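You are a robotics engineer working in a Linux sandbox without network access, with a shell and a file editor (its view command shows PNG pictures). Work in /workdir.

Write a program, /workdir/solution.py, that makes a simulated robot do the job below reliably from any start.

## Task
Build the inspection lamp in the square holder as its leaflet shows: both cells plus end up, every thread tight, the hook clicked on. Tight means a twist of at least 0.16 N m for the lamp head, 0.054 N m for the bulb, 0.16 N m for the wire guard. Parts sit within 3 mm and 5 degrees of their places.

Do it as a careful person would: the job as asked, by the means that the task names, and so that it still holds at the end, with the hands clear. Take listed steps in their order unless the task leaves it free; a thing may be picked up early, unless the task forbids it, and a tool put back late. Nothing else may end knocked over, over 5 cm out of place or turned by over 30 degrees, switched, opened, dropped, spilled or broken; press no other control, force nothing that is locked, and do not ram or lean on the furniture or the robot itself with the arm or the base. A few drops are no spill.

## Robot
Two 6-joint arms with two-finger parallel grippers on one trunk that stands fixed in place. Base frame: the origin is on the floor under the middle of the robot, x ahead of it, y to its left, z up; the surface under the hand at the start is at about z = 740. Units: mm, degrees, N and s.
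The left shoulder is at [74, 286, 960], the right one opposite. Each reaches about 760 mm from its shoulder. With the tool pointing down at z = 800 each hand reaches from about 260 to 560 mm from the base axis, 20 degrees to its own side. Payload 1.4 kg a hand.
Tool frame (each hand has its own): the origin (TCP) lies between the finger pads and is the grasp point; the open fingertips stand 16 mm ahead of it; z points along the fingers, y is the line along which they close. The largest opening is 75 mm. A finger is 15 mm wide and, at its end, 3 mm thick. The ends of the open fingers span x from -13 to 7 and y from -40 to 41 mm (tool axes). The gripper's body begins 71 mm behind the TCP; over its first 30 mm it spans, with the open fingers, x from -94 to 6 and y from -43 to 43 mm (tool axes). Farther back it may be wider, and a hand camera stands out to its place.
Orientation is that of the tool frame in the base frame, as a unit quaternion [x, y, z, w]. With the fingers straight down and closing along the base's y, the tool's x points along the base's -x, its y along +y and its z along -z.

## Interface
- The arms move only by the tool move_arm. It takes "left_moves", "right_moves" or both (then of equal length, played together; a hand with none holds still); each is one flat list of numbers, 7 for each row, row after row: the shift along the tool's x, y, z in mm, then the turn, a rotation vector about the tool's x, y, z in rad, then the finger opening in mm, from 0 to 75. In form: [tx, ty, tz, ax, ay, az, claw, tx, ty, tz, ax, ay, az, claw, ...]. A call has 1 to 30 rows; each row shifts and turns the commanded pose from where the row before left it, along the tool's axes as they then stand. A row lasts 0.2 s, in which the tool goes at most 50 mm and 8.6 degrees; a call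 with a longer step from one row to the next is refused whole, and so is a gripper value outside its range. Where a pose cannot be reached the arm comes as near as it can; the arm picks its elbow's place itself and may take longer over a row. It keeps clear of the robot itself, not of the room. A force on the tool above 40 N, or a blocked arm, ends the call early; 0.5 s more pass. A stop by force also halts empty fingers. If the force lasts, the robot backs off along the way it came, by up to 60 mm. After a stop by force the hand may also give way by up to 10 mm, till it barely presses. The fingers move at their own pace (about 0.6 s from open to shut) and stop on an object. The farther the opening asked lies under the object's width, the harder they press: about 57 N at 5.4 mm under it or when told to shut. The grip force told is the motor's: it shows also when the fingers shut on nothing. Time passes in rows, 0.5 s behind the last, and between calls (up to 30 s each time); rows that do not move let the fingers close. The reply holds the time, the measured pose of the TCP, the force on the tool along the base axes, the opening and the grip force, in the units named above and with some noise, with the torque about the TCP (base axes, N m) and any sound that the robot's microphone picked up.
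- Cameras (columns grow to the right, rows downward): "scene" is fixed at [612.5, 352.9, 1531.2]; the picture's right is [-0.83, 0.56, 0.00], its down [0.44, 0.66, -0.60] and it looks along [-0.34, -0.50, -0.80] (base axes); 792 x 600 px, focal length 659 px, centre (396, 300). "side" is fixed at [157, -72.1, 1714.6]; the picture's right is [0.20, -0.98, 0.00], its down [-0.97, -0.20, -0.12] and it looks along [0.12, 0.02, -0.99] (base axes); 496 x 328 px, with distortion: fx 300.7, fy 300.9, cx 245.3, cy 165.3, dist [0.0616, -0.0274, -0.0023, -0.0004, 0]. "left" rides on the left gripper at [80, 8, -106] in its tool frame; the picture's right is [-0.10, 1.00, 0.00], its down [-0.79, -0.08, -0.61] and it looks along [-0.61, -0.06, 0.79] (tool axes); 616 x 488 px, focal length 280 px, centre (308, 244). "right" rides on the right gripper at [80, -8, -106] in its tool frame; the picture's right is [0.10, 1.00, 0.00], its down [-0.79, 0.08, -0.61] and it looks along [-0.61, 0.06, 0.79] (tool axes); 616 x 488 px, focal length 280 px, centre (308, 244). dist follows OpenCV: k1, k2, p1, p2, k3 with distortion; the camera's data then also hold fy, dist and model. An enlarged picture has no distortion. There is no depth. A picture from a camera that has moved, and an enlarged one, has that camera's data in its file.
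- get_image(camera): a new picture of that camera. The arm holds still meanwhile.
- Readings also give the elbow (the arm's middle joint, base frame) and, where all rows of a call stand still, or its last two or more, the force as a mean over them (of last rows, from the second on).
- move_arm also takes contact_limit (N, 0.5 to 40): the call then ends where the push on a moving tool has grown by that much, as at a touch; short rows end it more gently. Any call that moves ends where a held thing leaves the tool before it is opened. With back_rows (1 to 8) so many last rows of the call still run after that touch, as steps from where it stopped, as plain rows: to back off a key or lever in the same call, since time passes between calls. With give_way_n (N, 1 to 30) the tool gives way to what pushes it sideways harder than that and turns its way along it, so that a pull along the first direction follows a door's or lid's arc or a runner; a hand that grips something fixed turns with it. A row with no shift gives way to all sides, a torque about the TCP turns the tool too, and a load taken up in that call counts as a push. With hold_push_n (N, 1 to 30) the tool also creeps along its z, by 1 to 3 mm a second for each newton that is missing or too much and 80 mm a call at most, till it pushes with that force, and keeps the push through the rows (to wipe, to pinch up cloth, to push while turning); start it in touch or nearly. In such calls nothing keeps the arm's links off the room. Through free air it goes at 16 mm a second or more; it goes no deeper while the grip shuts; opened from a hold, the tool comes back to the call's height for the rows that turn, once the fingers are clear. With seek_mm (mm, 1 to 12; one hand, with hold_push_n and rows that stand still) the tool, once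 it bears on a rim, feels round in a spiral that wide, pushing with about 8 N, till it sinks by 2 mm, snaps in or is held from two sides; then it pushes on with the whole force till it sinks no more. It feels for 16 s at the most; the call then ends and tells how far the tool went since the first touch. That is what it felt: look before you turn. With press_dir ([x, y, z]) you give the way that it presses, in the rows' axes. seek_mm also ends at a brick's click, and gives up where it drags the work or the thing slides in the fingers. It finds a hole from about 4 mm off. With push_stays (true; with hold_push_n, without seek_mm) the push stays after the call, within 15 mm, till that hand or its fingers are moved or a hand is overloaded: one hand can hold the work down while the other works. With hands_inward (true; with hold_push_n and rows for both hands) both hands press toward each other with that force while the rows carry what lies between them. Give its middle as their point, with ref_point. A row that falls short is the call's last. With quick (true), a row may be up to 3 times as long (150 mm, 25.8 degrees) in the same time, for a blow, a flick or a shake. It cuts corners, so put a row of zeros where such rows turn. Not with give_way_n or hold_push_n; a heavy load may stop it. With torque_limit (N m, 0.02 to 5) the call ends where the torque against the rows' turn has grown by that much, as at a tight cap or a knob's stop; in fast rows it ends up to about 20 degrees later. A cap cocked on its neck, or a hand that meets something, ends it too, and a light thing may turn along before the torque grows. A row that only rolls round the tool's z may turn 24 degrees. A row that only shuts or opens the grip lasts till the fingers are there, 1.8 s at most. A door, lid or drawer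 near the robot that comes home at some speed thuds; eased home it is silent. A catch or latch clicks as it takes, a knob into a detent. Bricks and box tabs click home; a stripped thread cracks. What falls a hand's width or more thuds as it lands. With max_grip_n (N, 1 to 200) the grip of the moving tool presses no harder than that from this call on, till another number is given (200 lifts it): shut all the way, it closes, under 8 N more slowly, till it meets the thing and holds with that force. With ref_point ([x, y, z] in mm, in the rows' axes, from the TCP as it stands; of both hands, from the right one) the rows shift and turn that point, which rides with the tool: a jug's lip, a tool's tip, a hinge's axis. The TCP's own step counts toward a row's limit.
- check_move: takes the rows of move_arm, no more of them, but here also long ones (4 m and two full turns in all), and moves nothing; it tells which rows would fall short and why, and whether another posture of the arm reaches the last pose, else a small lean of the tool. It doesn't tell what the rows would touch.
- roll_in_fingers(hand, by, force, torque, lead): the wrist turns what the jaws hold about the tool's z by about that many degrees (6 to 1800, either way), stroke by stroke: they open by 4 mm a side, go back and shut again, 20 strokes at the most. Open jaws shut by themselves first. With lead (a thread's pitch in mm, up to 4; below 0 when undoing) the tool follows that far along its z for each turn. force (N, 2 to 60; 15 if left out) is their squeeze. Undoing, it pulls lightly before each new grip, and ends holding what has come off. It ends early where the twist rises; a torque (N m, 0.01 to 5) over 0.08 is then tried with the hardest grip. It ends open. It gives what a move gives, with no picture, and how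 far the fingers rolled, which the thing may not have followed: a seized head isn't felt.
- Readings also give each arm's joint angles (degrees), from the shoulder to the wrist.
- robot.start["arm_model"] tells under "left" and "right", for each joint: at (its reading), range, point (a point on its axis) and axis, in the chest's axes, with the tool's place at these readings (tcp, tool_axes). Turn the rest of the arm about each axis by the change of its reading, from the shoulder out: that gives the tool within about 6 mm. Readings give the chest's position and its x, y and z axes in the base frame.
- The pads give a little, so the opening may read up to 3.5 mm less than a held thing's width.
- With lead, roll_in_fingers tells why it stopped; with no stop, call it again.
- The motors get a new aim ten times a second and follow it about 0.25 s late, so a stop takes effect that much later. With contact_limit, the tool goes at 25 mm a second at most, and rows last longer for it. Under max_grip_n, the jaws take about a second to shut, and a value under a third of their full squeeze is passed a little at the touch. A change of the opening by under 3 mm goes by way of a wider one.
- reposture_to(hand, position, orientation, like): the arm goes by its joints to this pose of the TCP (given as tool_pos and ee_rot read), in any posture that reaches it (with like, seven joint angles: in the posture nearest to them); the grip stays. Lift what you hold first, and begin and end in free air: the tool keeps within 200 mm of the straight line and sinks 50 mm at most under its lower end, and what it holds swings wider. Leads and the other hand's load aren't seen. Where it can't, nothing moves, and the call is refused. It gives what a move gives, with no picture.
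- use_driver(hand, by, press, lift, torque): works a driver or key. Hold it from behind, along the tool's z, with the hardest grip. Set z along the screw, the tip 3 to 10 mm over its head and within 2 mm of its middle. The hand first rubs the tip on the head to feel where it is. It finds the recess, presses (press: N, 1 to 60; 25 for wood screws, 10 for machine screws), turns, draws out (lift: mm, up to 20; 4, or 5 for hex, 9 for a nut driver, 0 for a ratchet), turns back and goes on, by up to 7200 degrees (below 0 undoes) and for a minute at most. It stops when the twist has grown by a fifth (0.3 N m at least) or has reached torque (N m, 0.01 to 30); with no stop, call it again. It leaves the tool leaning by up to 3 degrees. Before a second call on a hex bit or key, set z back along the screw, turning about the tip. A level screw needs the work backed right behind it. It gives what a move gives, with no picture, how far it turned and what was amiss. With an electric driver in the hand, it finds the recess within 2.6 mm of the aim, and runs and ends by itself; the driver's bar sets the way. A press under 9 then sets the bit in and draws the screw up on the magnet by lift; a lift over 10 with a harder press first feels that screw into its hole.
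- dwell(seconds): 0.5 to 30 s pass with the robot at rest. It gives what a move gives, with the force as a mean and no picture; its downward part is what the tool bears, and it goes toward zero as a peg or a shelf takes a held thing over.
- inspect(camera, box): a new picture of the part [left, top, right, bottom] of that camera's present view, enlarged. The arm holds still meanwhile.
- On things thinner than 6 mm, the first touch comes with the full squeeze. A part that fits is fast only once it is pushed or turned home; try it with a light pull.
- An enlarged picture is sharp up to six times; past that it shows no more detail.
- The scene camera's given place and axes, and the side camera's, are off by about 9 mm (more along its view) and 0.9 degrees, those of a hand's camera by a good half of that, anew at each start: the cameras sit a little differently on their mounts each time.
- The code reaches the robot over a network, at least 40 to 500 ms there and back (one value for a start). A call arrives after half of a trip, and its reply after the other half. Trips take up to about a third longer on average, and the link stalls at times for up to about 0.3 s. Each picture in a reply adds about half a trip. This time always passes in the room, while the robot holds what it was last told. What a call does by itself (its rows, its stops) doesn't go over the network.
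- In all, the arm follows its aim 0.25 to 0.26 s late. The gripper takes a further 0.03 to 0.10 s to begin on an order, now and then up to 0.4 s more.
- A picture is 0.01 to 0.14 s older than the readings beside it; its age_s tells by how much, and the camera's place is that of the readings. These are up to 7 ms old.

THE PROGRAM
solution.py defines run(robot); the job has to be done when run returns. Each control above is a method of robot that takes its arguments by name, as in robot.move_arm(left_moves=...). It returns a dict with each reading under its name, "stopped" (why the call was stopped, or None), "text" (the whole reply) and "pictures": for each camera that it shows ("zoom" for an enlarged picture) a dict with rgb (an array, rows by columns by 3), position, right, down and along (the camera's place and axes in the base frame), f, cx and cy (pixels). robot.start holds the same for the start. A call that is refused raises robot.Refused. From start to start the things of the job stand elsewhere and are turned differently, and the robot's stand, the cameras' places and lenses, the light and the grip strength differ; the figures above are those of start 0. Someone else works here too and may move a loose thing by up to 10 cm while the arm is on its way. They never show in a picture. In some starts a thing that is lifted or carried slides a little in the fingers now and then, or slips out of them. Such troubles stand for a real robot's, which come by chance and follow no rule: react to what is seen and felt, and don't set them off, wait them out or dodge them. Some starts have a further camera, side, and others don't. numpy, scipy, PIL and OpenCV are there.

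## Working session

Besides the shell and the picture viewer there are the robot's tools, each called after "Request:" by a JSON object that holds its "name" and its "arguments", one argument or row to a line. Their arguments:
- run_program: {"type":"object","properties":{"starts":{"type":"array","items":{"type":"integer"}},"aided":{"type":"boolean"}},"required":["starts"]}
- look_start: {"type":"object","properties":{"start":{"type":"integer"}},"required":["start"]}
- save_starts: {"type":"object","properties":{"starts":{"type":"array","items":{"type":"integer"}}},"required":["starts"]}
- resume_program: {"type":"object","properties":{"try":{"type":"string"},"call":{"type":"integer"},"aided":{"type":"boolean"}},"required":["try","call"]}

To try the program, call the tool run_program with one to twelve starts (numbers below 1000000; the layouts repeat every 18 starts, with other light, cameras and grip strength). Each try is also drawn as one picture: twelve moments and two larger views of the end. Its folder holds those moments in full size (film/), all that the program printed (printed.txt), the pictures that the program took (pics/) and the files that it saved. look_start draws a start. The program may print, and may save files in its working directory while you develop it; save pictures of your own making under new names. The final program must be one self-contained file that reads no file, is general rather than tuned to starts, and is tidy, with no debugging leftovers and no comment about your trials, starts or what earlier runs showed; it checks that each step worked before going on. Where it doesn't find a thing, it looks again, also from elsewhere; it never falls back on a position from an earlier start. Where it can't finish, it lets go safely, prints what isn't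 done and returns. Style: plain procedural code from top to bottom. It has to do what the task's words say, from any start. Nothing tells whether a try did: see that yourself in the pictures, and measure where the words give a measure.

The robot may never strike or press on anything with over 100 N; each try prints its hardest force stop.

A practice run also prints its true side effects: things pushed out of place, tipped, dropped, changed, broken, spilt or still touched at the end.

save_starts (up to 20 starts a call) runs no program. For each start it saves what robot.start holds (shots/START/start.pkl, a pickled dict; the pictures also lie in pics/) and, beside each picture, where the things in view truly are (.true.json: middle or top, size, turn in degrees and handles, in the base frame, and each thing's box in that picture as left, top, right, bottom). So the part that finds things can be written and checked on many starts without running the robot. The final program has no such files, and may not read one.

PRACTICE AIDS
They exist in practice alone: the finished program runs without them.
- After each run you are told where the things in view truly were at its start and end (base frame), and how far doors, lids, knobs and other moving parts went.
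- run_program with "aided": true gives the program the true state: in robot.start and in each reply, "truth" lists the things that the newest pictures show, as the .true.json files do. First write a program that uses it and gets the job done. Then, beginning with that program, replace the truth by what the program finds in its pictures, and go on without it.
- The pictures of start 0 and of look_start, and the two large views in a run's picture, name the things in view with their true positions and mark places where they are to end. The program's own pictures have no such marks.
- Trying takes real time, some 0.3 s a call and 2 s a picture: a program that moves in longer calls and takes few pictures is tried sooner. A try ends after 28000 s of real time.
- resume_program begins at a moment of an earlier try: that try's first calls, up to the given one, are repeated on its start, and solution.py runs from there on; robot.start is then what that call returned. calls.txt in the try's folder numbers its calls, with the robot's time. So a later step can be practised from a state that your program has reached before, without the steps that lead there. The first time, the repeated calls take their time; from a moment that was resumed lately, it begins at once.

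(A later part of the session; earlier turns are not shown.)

```bash
cd /workdir; cat src/i_find.py src/j_steps.py
```

```text
# ---------------------------------------------------------------- finding the things

# Where a hand looks over the table from: x, y toward its own side, z, heading toward its own side, tilt.
NEAR, FAR = (300, 140, 970, 0, 8), (440, 110, 950, -10, 22)
ACROSS, ASIDE, HIGH = (310, 170, 990, -85, 12), (450, 270, 980, -70, 15), (320, 60, 1030, 20, 15)
VIEWPOINTS = [('scene', None), ('left', NEAR), ('left', FAR), ('right', NEAR), ('right', FAR), ('right', ACROSS),
              ('right', ASIDE), ('right', HIGH), ('left', ACROSS), ('left', ASIDE), ('left', HIGH)]
SEARCH_ORDER = ['holder', 'handle', 'head', 'stand', 'guard', 'cell 1', 'cell 2', 'hook', 'globe', 'bulb', 'reflector']


def go_to_viewpoint(camera, lookout):
    take_turn(camera if lookout else None)
    if not lookout:
        return True
    (x, y, z, heading, tilt), side = lookout, np.sign(ARM[camera]['points'][0, 1])
    for up in (0, 50):
        goal = frame((x, side * y, z + up), leaning(side * heading * DEG, tilt * DEG))
        if ease(camera, [goal], 75) > .3 and route(camera, goal, 75) is not None:
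            travel(camera, goal, 75)
            return True
    return False


def seen_at(camera, name, parent, pose, doubt):
    """Whether a thing is about here. If it is, it is entered."""
    add_body(name, parent, pose, doubt)
    view = snap(camera, bounds(name), 20)
    if view is None or measure(view, name, .6, camera in HANDS) < .6:
        del BODY[name]
    return name in BODY


def scan(camera, names, toppled):
    """Search the patches that a camera sees for these things, and look closer at each find."""
    corners = np.array([(x, y, z) for x in (-PATCH, PATCH) for y in (-PATCH, PATCH) for z in (0, 60)])
    scans = [(view, middle) for middle in PATCHES if (view := snap(camera, middle + corners))]
    for name in names:
        # From above a cell may pass for the bulb, so the bulb waits till both cells are known.
        for lying in {False, toppled and name in ORDER}:
            if scans and name not in BODY and (name != 'bulb' or {'cell 1', 'cell 2'} <= BODY.keys()):
                search(scans, name, lying)
                if name in BODY and look(camera, [name])[0] < (.4 if name == 'globe' else .5):
                    del BODY[name]
    missing = [name for name in names if name not in BODY and name != 'stand']
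    if len(missing) == 1 and missing[0] in ORDER and lamp() == ['holder']:
        seen_at(camera, missing[0], 'table', raised(BODY['holder']['pose'], 4.7), doubts(6, .3, 1, 0))


def survey(names, at_least):
    """Look from one viewpoint after another till these things are found, in a second round also on their sides."""
    for count, (camera, lookout) in enumerate(VIEWPOINTS * 2):
        if count >= at_least and set(names) - BODY.keys() <= {'stand'}:
            break
        if go_to_viewpoint(camera, lookout):
            view = snap(camera)
            for name in sorted(things(), key=lambda name: list(LOOKS).index(kind_of(name))):
                measure(view, name, .5)
            if set(names) - BODY.keys():
                scan(camera, names, count >= len(VIEWPOINTS))
    missing = set(names) - BODY.keys() - {'stand'}
    if missing:
        raise Trouble('not found: ' + ', '.join(sorted(missing)))


# ---------------------------------------------------------------- the steps

def joint(base, clear, narrows, low, inside, seat):
    """What a part goes onto and, over that one's foot, heights of the part's foot: where it clears all, where it
    meets narrow places, to where it is lowered, under which it has got in, and where it ends."""
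    return dict(base=base, clear=clear, narrows=narrows, low=low, inside=inside, seat=seat)


FIT = {'handle': joint('holder', 28.7, (28.7, 23), 1, 8, 5),
       'cell 1': joint('handle', 108.6, (108.6,), 77, 86, 8),
       'cell 2': joint('handle', 108.6, (108.6,), 77, 86, 58),
       'head': joint('handle', 108.6, (108.6,), 102.5, 107, 100.2),
       'reflector': joint('head', 35.6, (35.6,), 27, 32, 22),
       'bulb': joint('head', 37.7, (35.6,), 28, 33, 22.6),
       'globe': joint('head', 74, (37.9, 28.6), 19.5, 25.5, 22),
       'guard': joint('head', 92, (28.6,), 23, 27.9, 22),
       'hook': joint('guard', 86.8, (86.8,), 79, 83.5, 79.6)}
ORDER = list(FIT)
# For each thread, the squeeze and the twist in N m at which a stroke stops.
THREAD = dict(head=(20, .25), bulb=(14, .09), guard=(35, .25))


def lamp():
    """The holder and what is built on it."""
    return [name for name in things() if name == 'holder' or BODY[name]['parent'] in SHAPE]


def offset(name):
    """How far a part is from the axis of what it goes onto, and how high over that one's foot."""
    x, y, z = relation(FIT[name]['base'], name)[0][:3, 3]
    return np.hypot(x, y), z


def upright_on(name, base, height):
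    """A part's pose in the middle of another, turned as it is now."""
    return frame(UP * height, spin(step_of(relation(base, name)[0])[5]))


def rocked(tilt):
    """The lamp has been touched and may stand otherwise in its holder."""
    if 'handle' in lamp():
        pose = frame(UP * FIT['handle']['seat'], spin(squared(heading_of(BODY['handle']['pose']))))
        add_body('handle', 'holder', pose, doubts(.5, .2, tilt, 1.2))


def squared(angle):
    return np.round(angle / (90 * DEG)) * 90 * DEG


def look_at_joint(hand, name):
    """Measure a part and what it goes onto. With the head on, only the handle's foot tells how high it is."""
    base, mouth = FIT[name]['base'], FIT[name]['narrows'][0]
    if name == 'head' and name in lamp():
        return look(hand, [name, 'holder', base])[:2]
    below = [base] + (['handle'] if base == 'head' else [])
    return look(hand, [name] + below, np.r_[bounds(name), bounds(base, mouth - 36)])[:2]


def holding(hand, name):
    return ARM[hand]['told'] == 0 and abs(ARM[hand]['opening'] - GRIP[kind_of(name)][1]) < 6


def close_on(hand, name, squeeze):
    grip(hand, 0, squeeze)
    if not holding(hand, name):
        raise Trouble(f'the fingers missed the {name}')
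    hand_over(name, hand, doubts(1.5, 1, 2, yaw_doubt(name, 3)))


def let_go(hand, name, base, height, doubt):
    """Open the fingers. If something keeps them from opening, they do not stay braced against it."""
    grip(hand, opening_for(name))
    if ARM[hand]['opening'] < opening_for(name) - 5:
        grip(hand, max(ARM[hand]['opening'] - 3, 0))
    add_body(name, base, upright_on(name, base, height), doubt)
    rocked(.15)


def take_hold(name, plan):
    """Steer the open hand onto a part by sight, and grip it."""
    hand, heading, tilt = plan['hand'], plan['pick'], plan['tilt']
    take_turn(hand)
    travel(hand, backed(grip_pose(name, place_of(name), heading, tilt), 60), opening_for(name))
    for short in (9, 0, 0, 0):
        if look(hand, [name])[0] < .45:
            raise Trouble(f'the {name} is not where it was')
        goal = grip_pose(name, place_of(name) + UP * short, heading, tilt)
        if not short and np.linalg.norm(place_of(hand) - goal[:3, 3]) < 1.8:
            break
        settle(hand, goal)
    close_on(hand, name, GRIP[kind_of(name)][2])


def pick_up(name, plan):
    take_hold(name, plan)
    glide(plan['hand'], raised(aimed(plan['hand']), 35))
    if look(plan['hand'], [name])[0] < .4:
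        raise Trouble(f'the {name} is not seen in the hand')


def over(name, base, height, heading):
    """The tool's pose that has its load upright on the axis of the base, at this height."""
    B, tool = pose_of(base) @ frame(UP * height), inverse(BODY[name]['pose'])
    yaw = heading - heading_of(B @ tool)
    return B @ frame(axes=spin(squared(yaw) if base == 'holder' else yaw)) @ tool


def jiggle(hand, goal, radius):
    """Lower the load with a small circling and shaking, so that it finds its way in."""
    drop = aimed(hand)[2, 3] - goal[2, 3]
    way = between(raised(goal, drop), goal, max(.35, drop / 28))
    fade = np.minimum(1, np.arange(len(way))[::-1] / 4)
    way[:, :2, 3] += radius * fade[:, None] * np.array([spin(k * 50 * DEG)[:2, 0] for k in range(len(way))])
    play(hand, way, shake=1.8 * fade)


def over_spot(name, height, heading, lean):
    """The tool's pose that has its load over the spot, leaning toward the heading."""
    pivot = frame(place_of('spot'), spin(heading))
    tipped = pivot @ frame(UP * (height + GRIP[kind_of(name)][1] / 2 * abs(np.sin(lean))), pitch(lean))
    return tipped @ inverse(pivot) @ over(name, 'spot', 0, heading)


def choose_spot(place):
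    add_body('spot', 'table', frame((*place[:2], 0)), np.zeros(6))


def find_spot(hand, name):
    """Choose a free spot for the held part, and the heading and lean with which it is left there. It stands if the
    hand can lean enough; else it is laid down with its top toward the robot, which gives a better grip next time."""
    for lean in np.array([0, -8, 8, -16, 16, -90, 90]) * DEG:
        options = []
        for rank, place in enumerate(free_spots()):
            choose_spot(place)
            headings = outward(hand, place) + SWINGS
            marks = ease_of_holds(hand, name, [over_spot(name, 0, heading, lean) for heading in headings], 35)
            merit = marks - .05 * rank - (2 * np.sin(lean) * np.cos(headings) if abs(lean) > 1 else .1 * SWINGS ** 2)
            best = np.where(marks > .4, merit, -99).argmax()
            if marks[best] > .4:
                options.append((merit[best], headings[best], place))
        for _, heading, place in sorted(options, key=lambda option: -option[0]):
            choose_spot(place)
            if route(hand, over_spot(name, 30, heading, lean), ARM[hand]['opening']) is not None:
                return heading, lean
    raise Trouble(f'there is no room to put the {name} down')


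def set_down(hand, name):
    """Stand the held part on a free spot of the mat."""
    heading, lean = find_spot(hand, name)
    travel(hand, over_spot(name, 30, heading, lean))
    slid(name, 1.5, 2)
    look(hand, [name] + [other for other in things() if 0 < np.linalg.norm(place_of(other) - place_of(name)) < 130])
    settle(hand, over_spot(name, 10, heading, lean))
    jiggle(hand, over_spot(name, -3, heading, lean), 0)
    if lies(name):
        grip(hand, opening_for(name))
        hand_over(name, 'table', doubts(5, 2, 3, yaw_doubt(name, 12)))
    else:
        let_go(hand, name, 'spot', 0, doubts(2, .1, .1, yaw_doubt(name, 3)))
        hand_over(name, 'table', np.zeros(6))
    back_off(hand)
    if look(hand, [name])[0] < .4:
        raise Trouble(f'the {name} is not where it was put')


def move_aside(name):
    """Stand a part where it is not in the way and is easier to get at. Tells whether that could be done."""
    transfers = (plan_transfer(name, spot, 35) for spot in free_spots()[:4])
    plan = plan_righting(name) if lies(name) else next(filter(None, transfers), None)
    if plan:
        STATE['moving'] = name
        STATE['failed'].append((name, plan['hand'], plan['tilt']))
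        pick_up(name, plan)
        set_down(plan['hand'], name)
        STATE['moving'] = None
    return plan is not None


def align(hand, name, height, heading, tolerance):
    """Steer the held part over its joint by sight."""
    for _ in range(5):
        settle(hand, over(name, FIT[name]['base'], height, heading))
        slid(name, .1, .1)
        if min(look_at_joint(hand, name)) < .4:
            raise Trouble(f'the {name} is not seen over its place')
        if offset(name)[0] < tolerance:
            return


def bring(name, plan):
    """Carry the held part to just over the lamp."""
    hand, heading, base, clear = plan['hand'], plan['put'], FIT[name]['base'], FIT[name]['clear']
    travel(hand, over(name, base, clear + 22, heading))
    slid(name, 1.5, 2)
    look_at_joint(hand, name)
    align(hand, name, clear + 10, heading, 2 if clear > FIT[name]['narrows'][0] + 5 else 9)


def lead_in(hand, name, level, heading, attempt):
    """How far from its joint's axis a part is aimed. Pressed on an edge, the soft arm strays the way that its fingers
    lean, so a part that is aimed short slides into the opening. The globe has to go over the loose reflector."""
    short, middle = (0, .8, -.8, 1.6)[attempt % 4], np.zeros(3)
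    if name == 'globe':
        short += 1.6
        if level == FIT[name]['narrows'][0]:
            loosen('reflector', doubts(.6, 0, .3, 0))
            look(hand, ['reflector'], np.r_[bounds('reflector'), bounds('head')])
            short, middle = short + .6, (place_of('reflector') - place_of('head')) * (1, 1, 0)
    return frame(middle - short * spin(heading)[:, 0])


def work_in(name, plan):
    """Get the held part past its narrow places: line it up, lower it lightly, look, and if it is caught begin anew."""
    hand, heading, spec = plan['hand'], plan['put'], FIT[name]
    for attempt in range(14):
        ahead = [level for level in spec['narrows'] if level < offset(name)[1] + 3]
        if ahead and offset(name)[1] > spec['inside']:
            glide(hand, raised(aimed(hand), max(0, ahead[0] + 6 - aimed_height(hand, name))), stride=3)
            rocked(.3)
            align(hand, name, ahead[0] + 4, heading, 1)
        for level in ahead:
            aside = lead_in(hand, name, level, heading, attempt)
            jiggle(hand, aside @ over(name, spec['base'], max(level - 5.5, spec['low']), heading),
                   min(.3 + .15 * attempt, 1.2))
            if offset(name)[1] > level - 2:
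                break
        else:
            if aimed_height(hand, name) > spec['low'] + 1:
                jiggle(hand, over(name, spec['base'], spec['low'], heading), .3)
        rocked(1.2)
        slid(name, .5, 2)
        if look_at_joint(hand, name)[0] >= .4 and offset(name)[1] < spec['inside']:
            return
    raise Trouble(f'the {name} does not go in')


def aimed_height(hand, name):
    return offset(name)[1] + aimed(hand)[2, 3] - place_of(hand)[2]


def headings_between(first, last):
    return np.linspace(first, last, 2 + int(abs(last - first) / (8.3 * DEG)))[1:]


def screw(name, plan):
    """Turn the held part home, stroke by stroke, till two strokes in a row stop on the twist with the part down."""
    hand, tilt, (first, last) = plan['hand'], plan['tilt'], plan['swing']
    base, seat = FIT[name]['base'], FIT[name]['seat']
    (squeeze, twist), height, stops, slips = THREAD[name], offset(name)[1], 0, 0
    axis, start = frame(place_of(name)), aimed(hand)
    for _ in range(36):
        turns = headings_between(0, last - heading_of(start))
        stopped = play(hand, [axis @ frame(axes=spin(turn)) @ inverse(axis) @ start for turn in turns],
                       torque_limit=twist)['stopped']
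        let_go(hand, name, base, max(seat, height - .5), doubts(.1, .7, .15, yaw_doubt(name, 12)))
        if look_at_joint(hand, name)[0] < .4:
            raise Trouble(f'the {name} is not seen on its thread')
        height, stops = offset(name)[1], stops + 1 if stopped else 0
        if stops >= 2 and height < seat + 1.5:
            return
        slips += height < seat + .5 and not stopped
        axis, start = frame(place_of(name)), grip_pose(name, place_of(name) - UP * 2.5, first, tilt)
        play(hand, [grip_pose(name, place_of(name) + UP * 1.5, heading, tilt)
                    for heading in headings_between(heading_of(aimed(hand)), first)])
        close_on(hand, name, min(squeeze * 1.3 ** max(0, slips - 1), 2.2 * squeeze))
    raise Trouble(f'the {name} does not get tight')


def press_on(name, plan):
    """Push the held hook down by steps till it clicks, and keep the soft arm from straying meanwhile."""
    hand = plan['hand']
    rocked(.3)
    goal = over(name, FIT[name]['base'], FIT[name]['seat'], plan['put'])
    for _ in range(9):
        if STATE['clicked']:
            break
        stray = place_of(hand) - goal[:3, 3]
        glide(hand, frame((*-.9 * stray[:2], -3)) @ aimed(hand), stride=1.5)
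    glide(hand, goal, stride=3)
    if not STATE['clicked']:
        raise Trouble('the hook did not click')


def seated(name):
    T = relation(FIT[name]['base'], name)[0]
    return name in lamp() and T[2, 3] < FIT[name]['seat'] + 2.5 and T[2, 2] > np.cos(5 * DEG)


def check_seat(hand, name):
    """See that the part which was let go sits in its place. The first cell has to be out of sight."""
    base, seat = FIT[name]['base'], FIT[name]['seat']
    if name == 'cell 1':
        look(hand, [base])
        if seen_at(hand, name, base, frame(UP * FIT[name]['low']), doubts(.5, 5, 1, 0)):
            raise Trouble(f'the {name} sticks out of the handle')
        add_body(name, base, frame(UP * seat), doubts(.3, 1, .3, 0))
    elif look_at_joint(hand, name)[0] < .4 or not seated(name):
        raise Trouble(f'the {name} does not sit in its place')


def plan_for(name):
    """The plan for putting a part on the lamp, as things will stand once the parts before it are on."""
    if lies(name):
        return None
    spec, present = FIT[name], dict(BODY)
    for earlier in set(ORDER[:ORDER.index(name)]) - set(lamp()):
        BODY[earlier] = dict(BODY[earlier], parent=FIT[earlier]['base'], pose=frame(UP * FIT[earlier]['seat']))
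    end = offset(name)[1] if name in lamp() else spec['low'] if kind_of(name) == 'cell' else spec['seat']
    rise = 12 if name in lamp() else spec['clear'] + 22 - end
    plan = plan_transfer(name, carry(pose_of(spec['base']), UP * end), rise, lamp())
    BODY.update(present)
    return plan


def apart(name, other):
    return np.linalg.norm((place_of(name) - place_of(other))[:2])


def make_way_for(name):
    """Give the plan for a part, or None. If need be, move that part or its nearest neighbours aside first."""
    for _ in range(4):
        plan = plan_for(name)
        near = sorted((apart(name, other), other) for other in ORDER if other not in lamp())
        if plan or not any(move_aside(other) for distance, other in near if distance < 130):
            return plan
    return plan_for(name)


def add_part(name):
    """Put a part on the lamp and make it fast, from the table or from where it already is on the lamp."""
    if seated(name) and name not in THREAD and (name != 'hook' or STATE['clicked']):
        return
    if lamp() == ['holder']:
        for other in ORDER:
            if apart(other, 'holder') < 30 and not move_aside(other):
                raise Trouble(f'the {other} cannot be taken out of the holder')
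        for other in ORDER:
            make_way_for(other)
    plan = make_way_for(name)
    if plan is None:
        raise Trouble(f'the {name} cannot be brought to its place')
    STATE['moving'] = name
    STATE['failed'].append((name, plan['hand'], plan['tilt']))
    if name in lamp():
        take_hold(name, plan)
    else:
        pick_up(name, plan)
        STATE['clicked'] = False
        bring(name, plan)
    work_in(name, plan)
    if name in THREAD:
        screw(name, plan)
    else:
        if name == 'hook':
            press_on(name, plan)
        let_go(plan['hand'], name, FIT[name]['base'], FIT[name]['seat'], doubts(.5, 1.5, 2.5, yaw_doubt(name, 3)))
    back_off(plan['hand'])
    check_seat(plan['hand'], name)


def empty_hand(hand):
    """After a trouble: leave what the hand holds on the lamp if it is in, else on the mat, and draw back."""
    name = held_by(hand)
    if name:
        grip(hand, ARM[hand]['told'], GRIP[kind_of(name)][2])
        aside, height = offset(name) if FIT[name]['base'] in lamp() else (99, 0)
        if aside < 15 and (height < FIT[name]['inside'] or not holding(hand, name)):
            let_go(hand, name, FIT[name]['base'], height, doubts(1, 3, 3, yaw_doubt(name, 12)))
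        elif holding(hand, name):
            if aside < 15:
                glide(hand, raised(aimed(hand), max(0, FIT[name]['clear'] + 22 - height)), stride=4)
                rocked(.3)
            return set_down(hand, name)
        else:
            del BODY[name]
    grip(hand, max(ARM[hand]['told'], opening_for(name) if name else 50))
    back_off(hand, 70)


def find_again(name):
    """After a trouble: see whether a part is on the lamp, and else search the table for it."""
    if name in lamp():
        camera, spec, pose = STATE['busy'] or 'scene', FIT[name], BODY[name]['pose']
        del BODY[name]
        look(camera, [spec['base']])
        for height in (pose[2, 3], spec['seat'], spec['low'], *spec['narrows']):
            if seen_at(camera, name, spec['base'], frame(UP * height, pose[:3, :3]),
                       doubts(1.5, 2.5, 4, yaw_doubt(name, 20))):
                return
        if name == 'cell 1':
            # It is out of sight in the handle. If it is not, the other cell will sink out of sight too.
            return add_body(name, spec['base'], frame(UP * spec['seat']), doubts(.3, 1, .3, 0))
    BODY.pop(name, None)
    survey([part for part in ORDER if part not in BODY], 1)


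def build():
    for name in ORDER:
        STATE['moving'] = None
        for attempt in range(10):
            try:
                if attempt:
                    if STATE['busy']:
                        empty_hand(STATE['busy'])
                    find_again(STATE['moving'])
                add_part(name)
                break
            except Trouble as trouble:
                print(f'{name}: {trouble}')
        else:
            raise Trouble('not done: ' + ', '.join(ORDER[ORDER.index(name):]))


def run(robot):
    begin(robot)
    try:
        for hand in HANDS:
            view = snap(hand, carry(pose_of(hand), [(7, -55, -30), (7, 55, -30), (7, 0, 16), (-30, 0, -20)]), 12)
            measure(view, 'fingers ' + hand)
            park(hand)
        survey(SEARCH_ORDER, 5)
        build()
        print('The lamp is built.')
    except Trouble as trouble:
        print(f'The lamp is not finished; {trouble}.')
    try:
        if STATE['busy'] and ARM[STATE['busy']]['told'] == 0:
            empty_hand(STATE['busy'])
        take_turn(None)
    except Trouble as trouble:
        print(f'The hand is not parked: {trouble}.')
```

```bash
cd /workdir; cat src/a_geo.py src/b_kin.py src/c_shapes.py src/d_filter.py
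```

```text
"""Builds the inspection lamp in its square holder.

The hands lean outward to reach the lamp, so the threads are turned by strokes of the whole arm.
One Kalman filter holds the errors of the arms and cameras and the poses of the parts; it is fed
by fitting the parts' outlines to enlarged pictures. Units are mm, rad and N.
"""
import re

import cv2
import numpy as np
from scipy.sparse.csgraph import dijkstra
from scipy.spatial import ConvexHull
from scipy.spatial.transform import Rotation

DEG = np.pi / 180
HANDS = ('left', 'right')
TABLE = 740.0
UP = np.array([0.0, 0.0, 1.0])


class Trouble(Exception):
    """A step that did not work."""


# ---------------------------------------------------------------- frames

def unit(v):
    return v / np.linalg.norm(v, axis=-1, keepdims=True)


def frame(place=(0, 0, 0), axes=np.eye(3)):
    T = np.eye(4)
    T[:3, :3], T[:3, 3] = axes, place
    return T


def spin(angle):
    return Rotation.from_rotvec(UP * angle).as_matrix()


def pitch(angle):
    return Rotation.from_rotvec((0, angle, 0)).as_matrix()


def carry(T, points):
    return np.asarray(points, float) @ T[:3, :3].T + T[:3, 3]


def inverse(T):
    return np.linalg.inv(T)


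def motion(step):
    """The frame that a shift and a rotation vector lead to."""
    return frame(step[:3], Rotation.from_rotvec(step[3:]).as_matrix())


def step_of(T):
    return np.r_[T[:3, 3], Rotation.from_matrix(T[:3, :3]).as_rotvec()]


def skew(v):
    return np.cross(np.eye(3), v)


def adjoint(T):
    R = T[:3, :3]
    return np.block([[R, skew(T[:3, 3]) @ R], [np.zeros((3, 3)), R]])


def leaning(heading, tilt):
    """Tool axes with the fingers leaning from straight down toward a heading."""
    return spin(heading) @ pitch(-tilt) @ np.diag([-1.0, 1.0, -1.0])


def heading_of(T):
    return np.arctan2(-T[0, 1], T[1, 1])


def between(A, B, stride=25.0, turn=5 * DEG):
    """Poses on the straight way from A, which is left out, to B."""
    shift, swing = B[:3, 3] - A[:3, 3], step_of(inverse(A) @ B)[3:]
    n = int(max(1, np.ceil(np.linalg.norm(shift) / stride), np.ceil(np.linalg.norm(swing) / turn)))
    part = np.arange(1, n + 1)[:, None] / n
    poses = np.tile(A, (n, 1, 1))
    poses[:, :3, 3] += part * shift
    poses[:, :3, :3] = A[:3, :3] @ Rotation.from_rotvec(part * swing).as_matrix()
    return poses


def raised(T, height):
    return frame(UP * height) @ T


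# ---------------------------------------------------------------- arm kinematics

JOINTS = [0, 1, 3, 4, 5, 6]
ARM = {}


def learn_arms(start):
    chest = frame(start['chest position'], np.array(start['chest axes']).T)
    for hand in HANDS:
        model = start['arm_model'][hand]
        points = carry(chest, np.array(model['point'])[JOINTS])
        axes = unit(np.array(model['axis'])[JOINTS] @ chest[:3, :3].T)
        screws = np.zeros((6, 4, 4))
        screws[:, :3, :3], screws[:, :3, 3] = [skew(a) for a in axes], np.cross(points, axes)
        tool = frame(model['tcp'], Rotation.from_matrix(np.array(model['tool_axes']).T).as_matrix())
        ARM[hand] = dict(points=points, axes=axes, screws=screws, tool=chest @ tool,
                         zero=np.array(model['at'])[JOINTS] * DEG, range=np.array(model['range'])[JOINTS] * DEG)


def chain(hand, q):
    """The tool's pose, and a point on each joint's axis and that axis, for one posture or many."""
    arm = ARM[hand]
    T, points, axes = np.broadcast_to(np.eye(4), q.shape[:-1] + (4, 4)), [], []
    for j, K in enumerate(arm['screws']):
        points.append(T[..., :3, :3] @ arm['points'][j] + T[..., :3, 3])
        axes.append(T[..., :3, :3] @ arm['axes'][j])
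        angle = (q[..., j] - arm['zero'][j])[..., None, None]
        T = T @ (np.eye(4) + np.sin(angle) * K + (1 - np.cos(angle)) * (K @ K))
    return T @ arm['tool'], np.stack(points, -2), np.stack(axes, -2)


def postures(hand, poses):
    """Elbow-up joint angles for these tool poses, and whether each was found."""
    arm = ARM[hand]
    q = np.tile(np.array([0, 25, 95, 40, 90, 0]) * DEG, poses.shape[:-2] + (1,))
    out = poses[..., :3, 3] - arm['points'][0]
    q[..., 0] = np.arctan2(out[..., 1], out[..., 0]) * np.sign(arm['axes'][0][2])
    for _ in range(12):
        T, points, axes = chain(hand, q)
        swing = np.cross(T[..., :3, :3], poses[..., :3, :3], axis=-2).sum(-1) / 2
        miss = np.concatenate([(poses - T)[..., :3, 3] / 200, swing], -1)
        if np.abs(miss).max() < 1e-6:
            break
        J = np.concatenate([np.cross(axes, T[..., None, :3, 3] - points) / 200, axes], -1)
        step = np.linalg.solve(J @ J.swapaxes(-1, -2) + 1e-4 * np.eye(6), J @ miss[..., None])[..., 0]
        q = q + step / np.maximum(1, np.abs(step).max(-1, keepdims=True) / .5)
    return q, np.abs(miss).max(-1) < 1e-3


# ---------------------------------------------------------------- shapes

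def turned(section, rings=(), rough=0.04, clear=False):
    """A solid of revolution. Its (radius, height) section runs anticlockwise; rough is its doubt."""
    section, filled = np.array(section, float), np.zeros((1300, 400), np.uint8)
    cv2.fillPoly(filled, [np.round(section * 10 + (0, 30)).astype(np.int32)], 1)
    return dict(section=section, rings=rings, rough=rough, clear=clear, filled=cv2.erode(filled, np.ones((5, 5))))


def hull(corners, lines=(), rough=0.15):
    return dict(planes=np.unique(ConvexHull(corners).equations.round(4), axis=0), lines=lines, rough=rough)


def block(x, y, low, high):
    c = np.array([(i, j, k) for i in (-x, x) for j in (-y, y) for k in (low, high)])
    return hull(c, [(c[i], c[i | bit]) for i in range(8) for bit in (1, 2, 4) if not i & bit])


def wire(path, radius, rough=0.3):
    return dict(path=np.array(path, float), radius=radius, rough=rough)


def arc(x, z, across, tall, first, last, n=9):
    return [(x + across * np.cos(a), z + tall * np.sin(a)) for a in np.linspace(first, last, n) * DEG]


def holder_walls():
    section = [(19.6, 4.7), (25.4, 4.7), (25.4, 28.7), (23.5, 28.7), (19.6, 23.0)]
    walls = []
    for k, half in enumerate((25.4, 19.6, 25.4, 19.6)):
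        a, b = (np.array([(x, y, z) for x, z in section]) @ spin(90 * DEG * k).T for y in (-half, half))
        walls.append(hull(np.r_[a, b], list(zip(a, b)) + ([] if k % 2 else [a[1:3], b[1:3]])))
    return walls


def fingers(opening):
    """Both fingers and the gripper's body, in the tool's frame."""
    rim = np.array(FINGER_RIM)
    plate = np.array([(7, 0, 16), (-8.5, 0, 16), (7, 2.5, 16), (-8.5, 2.5, 16), (7, 7.5, -11), (-28, 7.5, -11)])
    root = np.array([(7, 0, -8), (-27, 0, -8), (7, 7, -8), (7, 2, -62), (7, 27, -62), (-80, 2, -62), (-80, 27, -62)])
    solids = [hull([(x, y, z) for x in (-90, 7) for y in (-45, 45) for z in (-60, -92)]),
              hull([(x, y, z) for x in (-72, -16) for y in (-28, 28) for z in (-92, -200)])]
    for side in (-1, 1):
        line, tip, base = ((points + (0, opening / 2, 0)) * (1, side, 1) for points in (rim, plate, root))
        solids += [hull(tip), hull(base), wire(line, 0, 0.1)]
    return solids


FINGER_RIM = [(7, 20.6, -42), (7, 15.6, -30), (7, 7.7, -11.3), (7, 6.3, -4), (7, 4.5, 6), (6.5, 2.84, 16.9),
              (6.5, 0, 15.8), (-3.6, 0, 16), (-9.3, 0, 10.5), (-21.8, .25, -4.5), (-36, 1.4, -20)]

SHAPE = dict(
    holder=[block(31.6, 49.7, 0, 4.7)] + holder_walls(),
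    stand=[block(21.9, 28.0, 0, 20.6), wire([(x, y, 20.6) for x, y in arc(0, 0, 7.4, 7.4, 0, 360, 13)], 0)],
    handle=[block(18.85, 18.85, 1.5, 26.8),
            turned([(13.5, 26.8), (18.4, 26.8), (18.4, 99.2), (13.5, 99.2)], rough=0.3),
            turned([(13.53, 99.2), (16.19, 99.2), (16.19, 108.6), (13.53, 108.6)])],
    cell=[turned([(0, 0), (12, 0), (13.05, 1.05), (13.05, 47.8), (12, 48.85), (0, 48.85)],
                 [(13.05, 34), (10.43, 48.85)])],
    head=[turned([(0, 0), (25.7, 0), (25.7, 21.7), (0, 21.7)], rough=0.4),
          turned([(19.62, 21.7), (22.56, 21.7), (22.56, 28.6), (19.62, 28.6)]),
          turned([(7.11, 21.7), (9.53, 21.7), (9.53, 35.63), (7.11, 35.63)])],
    reflector=[turned([(10.18, 0), (16.07, 0), (16.07, 15.9), (15.11, 15.9), (10.18, 1)])],
    bulb=[turned([(0, 0), (3.8, 0), (6.78, 3.4), (6.78, 14.7), (7.8, 17.6), (10.8, 22.4), (12.47, 25.7)]
                 + arc(0, 40.2, 12.47, 10.3, 0, 90))],
    globe=[turned([(0, 0), (19, 0), (19, 53.7), (17, 60.7), (11.95, 65.8), (0, 67.9)], [(16.9, 0)], clear=True)],
    guard=[turned([(22.8, 0), (26.8, 0), (26.8, 18), (22.8, 18)], rough=0.3),
           turned([(0, 76.2), (10.84, 76.2), (10.84, 79.7), (3.92, 79.7), (3.92, 85.8), (2.9, 86.8), (0, 86.8)]),
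           wire([(x, y, 44.9) for x, y in arc(0, 0, 25.8, 25.8, 0, 360, 13)], 1.24, 0.5)]
    + [wire(np.array([(24.84, 0, 18), (24.84, 0, 59.85), (19, 0, 71.9), (10.9, 0, 76.4)]) @ spin(60 * DEG * k).T, 1.24)
       for k in range(6)],
    hook=[turned([(0, 0), (11, 0), (11.81, .8), (11.81, 16.6), (11, 17.36), (0, 17.36)]),
          wire([(0, 0, 17.4), (0, 0, 24.6)] + [(x, 0, z) for x, z in arc(0, 40.8, 11.96, 11.96, -50, 190)], 2.06)])

# The radius and height of the upright cylinder that holds each thing.
SIZE = dict(holder=(58, 29), stand=(35, 21), handle=(25, 109), cell=(13, 50), head=(26, 36), reflector=(16, 16),
            bulb=(13, 51), globe=(19, 69), guard=(28, 87), hook=(14, 55))
# The turn after which a thing looks the same again, in degrees; round things are left out.
PERIOD = dict(holder=180, stand=180, handle=90, guard=60, hook=360)
# For a part on its side, the height of its middle, the slope of its axis and the ways it may be rolled, in degrees.
TOPPLED = dict(handle=(18.8, 0), cell=(13, 0), head=(25.7, 0), reflector=(16, 0), bulb=(12.4, 0), globe=(19, 0),
               guard=(27, 0, 0, 30), hook=(11.8, 0, -90, 90))


def attitudes(kind):
    """The ways in which a thing may stand at the origin."""
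    return [frame(axes=spin(yaw * DEG)) for yaw in range(0, PERIOD.get(kind, 1), 40 if kind == 'hook' else 20)]


def toppled_attitudes(kind):
    """The ways in which a part may lie with its middle over the origin."""
    height, slope, *rolls = TOPPLED[kind]
    lying = frame(UP * height, pitch((90 - slope) * DEG)) @ frame(-UP * SIZE[kind][1] / 2)
    return [frame(axes=spin(yaw * DEG)) @ lying @ frame(axes=spin(roll * DEG))
            for yaw in range(0, 360, 15) for roll in rolls or [0]]


def dotted(a, b, spacing):
    a, b = np.asarray(a, float), np.asarray(b, float)
    n = max(1, round(np.linalg.norm(b - a) / spacing))
    return a + np.outer((np.arange(n) + .5) / n, b - a), np.tile(unit(b - a), (n, 1))


def edges_of(solid, eye, spacing):
    """The lines that a solid shows to an eye, each as points and tangents."""
    if 'lines' in solid:
        return [dotted(a, b, spacing) for a, b in solid['lines']]
    if 'path' in solid:
        sides = (-solid['radius'], solid['radius']) if solid['radius'] else (0,)
        pieces = [(a, b, unit(np.cross(b - a, eye - a))) for a, b in zip(solid['path'], solid['path'][1:])]
        return [dotted(a + s * out, b + s * out, spacing) for a, b, out in pieces for s in sides]
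    section, after = solid['section'], np.roll(solid['section'], -1, 0)
    distance, bearing = np.hypot(eye[0], eye[1]), np.arctan2(eye[1], eye[0])
    normals = unit(after - section)[:, ::-1] * (1, -1)
    lines, circles = [], [(r, z, None) for r, z in solid['rings']]
    for i, ((r, z), (next_r, next_z), (out, up)) in enumerate(zip(section, after, normals)):
        grazing = (r - up / out * (eye[2] - z)) / distance if out > 1e-6 else 1
        for a in (np.arccos(grazing) * np.array([1, -1]) + bearing if abs(grazing) < 1 else ()):
            u = np.array([np.cos(a), np.sin(a)])
            lines.append(dotted([*u * r, z], [*u * next_r, next_z], spacing))
        if r > 1e-6:
            circles.append((r, z, None if normals[i] @ normals[i - 1] < .5 else normals[[i - 1, i]]))
    for r, z, faces in circles:
        n = max(6, int(np.pi * r / spacing))
        for a in (np.arange(2 * n).reshape(2, n) + .5) * np.pi / n - np.pi / 2:
            if faces is not None:
                front = [out * (distance * np.cos(a) - r) + up * (eye[2] - z) > 0 for out, up in faces]
                a = a[front[0] != front[1]]
            c, s = np.cos(a + bearing), np.sin(a + bearing)
            lines.append((np.c_[r * c, r * s, 0 * c + z], np.c_[-s, c, 0 * c]))
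    return lines


def hides(solid, points, eye):
    """Which points a solid hides from the eye."""
    if 'planes' in solid:
        a, b = (p @ solid['planes'][:, :3].T + solid['planes'][:, 3] + .25 for p in (points, eye))
        crossing = a / (a - b + 1e-9)
        return np.where(a > b, crossing, 0).max(1, initial=0) < np.where(a < b, crossing, 1).min(1, initial=1)
    (_, low), (radius, high) = solid['section'].min(0), solid['section'].max(0)
    ray, reach = unit(eye - points), np.hypot(radius, (high - low) / 2)
    nearest = ((UP * (low + high) / 2 - points) * ray).sum(1)
    steps = np.maximum(nearest[:, None] + np.arange(-reach, reach, .7), 0)
    x, y, z = np.moveaxis(points[:, None] + ray[:, None] * steps[..., None], -1, 0)
    row, column = np.clip(z * 10 + 30.5, 0, 1299), np.minimum(np.hypot(x, y) * 10 + .5, 399)
    return solid['filled'][row.astype(int), column.astype(int)].any(1)


def outline(shape, T, spacing, others=()):
    """The edge points that a camera sees of a shape at T: place, tangent, line number and doubt."""
    eye = inverse(T)[:3, 3]
    lines = [(*line, solid['rough']) for solid in shape for line in edges_of(solid, eye, spacing)]
    dots = np.vstack([np.c_[p, t, np.tile((k, rough), (len(p), 1))] for k, (p, t, rough) in enumerate(lines)])
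    for solids, U in [(shape, T), *others]:
        back = inverse(U)
        for solid in solids:
            if 'path' not in solid and not (solids is shape and solid.get('clear')):
                dots = dots[~hides(solid, carry(back @ T, dots[:, :3]), back[:3, 3])]
    return dots


# ---------------------------------------------------------------- what is where: a Kalman filter

BODY = {}
STATE = {}
SLOP = np.array([.12, .12, .12, .2, .25, .15]) * DEG


def kind_of(name):
    return name.split()[0]


def add_body(name, parent, pose, doubt):
    """Enter a body anew, with its pose in its parent's frame and the doubt along its own axes."""
    slot = STATE['slots'].setdefault(name, len(STATE['cov']) + np.arange(len(doubt)))
    STATE['cov'] = cov = np.pad(STATE['cov'], (0, max(0, slot[-1] + 1 - len(STATE['cov']))))
    cov[slot], cov[:, slot] = 0, 0
    cov[slot, slot] = np.square(doubt)
    BODY[name] = dict(parent=parent, pose=pose, slot=slot)


def doubts(across, up, tilt, yaw):
    return np.array([across, across, up, tilt * DEG, tilt * DEG, yaw * DEG])


def yaw_doubt(name, doubt):
    return doubt if name in PERIOD else 0


def loosen(name, doubt):
    slot = BODY[name]['slot']
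    STATE['cov'][slot, slot] += np.square(doubt)


def displace(name, T):
    """Move a body along its own axes, and keep its doubt as it lies in the room."""
    through, slot = np.eye(len(STATE['cov'])), BODY[name]['slot']
    through[np.ix_(slot, slot)] = adjoint(inverse(T))
    STATE['cov'], BODY[name]['pose'] = through @ STATE['cov'] @ through.T, BODY[name]['pose'] @ T


def slid(name, shift, turn):
    """A held part may have moved in the fingers, above all by turning between their pads."""
    A, slot = adjoint(inverse(BODY[name]['pose'])), BODY[name]['slot']
    doubt = np.array([shift, shift / 3, shift, turn / 6 * DEG, turn * DEG, turn / 6 * DEG])
    STATE['cov'][np.ix_(slot, slot)] += A @ np.diag(doubt ** 2) @ A.T
    loosen(name, doubts(0, 0, 0, yaw_doubt(name, turn / 2)))


def true_joints(hand):
    return ARM[hand]['q'] + BODY[hand]['pose'].reshape(2, 6).sum(0)


def pose_of(name):
    if name is None:
        return np.eye(4)
    if name in HANDS:
        return chain(name, true_joints(name))[0]
    return pose_of(BODY[name]['parent']) @ BODY[name]['pose']


def place_of(name):
    return pose_of(name)[:3, 3]


def lies(name):
    return pose_of(name)[2, 2] < .5


def sway(name):
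    """How a body moves in the room with each number of the filter's state."""
    if name is None:
        return np.zeros((6, len(STATE['cov'])))
    J = sway(BODY[name]['parent'])
    if name in HANDS:
        _, points, axes = chain(name, true_joints(name))
        J[:, BODY[name]['slot']] += np.tile(np.c_[np.cross(points, axes), axes].T, 2)
    else:
        J[:, BODY[name]['slot']] += adjoint(pose_of(name))
    return J


def relation(base, name):
    """A body's pose in another's frame, its derivative by the state, and its covariance."""
    T = pose_of(name)
    H = adjoint(inverse(T)) @ (sway(name) - sway(base))
    return inverse(pose_of(base)) @ T, H, H @ STATE['cov'] @ H.T


def absorb(base, name, found, weight, pull=np.zeros(6)):
    """Take in a measured pose of a body in another's frame."""
    cov, total = STATE['cov'], np.zeros(len(STATE['cov']))
    for _ in range(3):
        T, H, C = relation(base, name)
        gain = cov @ H.T @ inverse(np.eye(6) + weight @ C)
        change = gain @ (weight @ (step_of(inverse(T) @ found) + H @ total) + pull) - total
        total += change
        for key, body in BODY.items():
            part = change[body['slot']]
            body['pose'] = body['pose'] + part if key in HANDS else body['pose'] @ motion(part)
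    cov = cov - gain @ weight @ H @ cov
    STATE['cov'] = (cov + cov.T) / 2


def hand_over(name, parent, doubt):
    """A body now rides on another one."""
    T, H, _ = relation(parent, name)
    through = np.eye(len(STATE['cov']))
    through[BODY[name]['slot']] = H
    STATE['cov'] = through @ STATE['cov'] @ through.T
    BODY[name].update(parent=parent, pose=T)
    loosen(name, doubt)


def note_readings(reply):
    """Keep the arms' readings. The play of the joints is known the less the farther they went."""
    for hand in HANDS:
        arm = ARM[hand]
        T = frame(reply[hand + '_tool_pos'], Rotation.from_quat(reply[hand + '_ee_rot']).as_matrix())
        q = postures(hand, T)[0]
        went = np.abs(q - arm.get('q', q)) / DEG
        keep, slot = np.exp(-went / 1.5 - went.max() / 15 - .03), BODY[hand]['slot']
        STATE['cov'][slot[6:]] *= keep[:, None]
        STATE['cov'][:, slot[6:]] *= keep
        BODY[hand]['pose'][6:] *= keep
        loosen(hand, np.r_[np.full(6, .03 * DEG * np.sqrt(went.max())), SLOP * np.sqrt(1 - keep ** 2)])
        arm.update(q=q, read=T, opening=reply[hand + '_gripper_width'])
    if re.search('heard:.*(snap|click)', reply['text']):
        STATE['clicked'] = True


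def camera_pose(picture):
    axes = np.c_[picture['right'], picture['down'], picture['along']]
    return frame(picture['position'], Rotation.from_matrix(axes).as_matrix())


def begin(robot):
    start = robot.start
    learn_arms(start)
    BODY.clear()
    STATE.update(robot=robot, cov=np.zeros((0, 0)), slots={}, lens={}, busy=None, moving=None, clicked=False,
                 failed=[])
    add_body('table', None, frame(UP * TABLE), doubts(0, 2, .05, 0))
    for hand in HANDS:
        add_body(hand, None, np.zeros(12), np.r_[np.full(6, 2 * DEG), SLOP])
        add_body('fingers ' + hand, hand, np.eye(4), doubts(.1, .1, .1, .1))
    note_readings(start)
    for camera in (*HANDS, 'scene'):
        picture = start['pictures'][camera]
        STATE['lens'][camera] = view_of(camera, picture)
        if camera in HANDS:
            ARM[camera].update(aim=ARM[camera]['read'], told=75)
            mount = inverse(ARM[camera]['read']) @ camera_pose(picture)
            add_body('camera ' + camera, camera, mount, doubts(3.2, 7, .35, .35))
        else:
            add_body('camera ' + camera, None, camera_pose(picture), doubts(6, 12, .65, .65))
```

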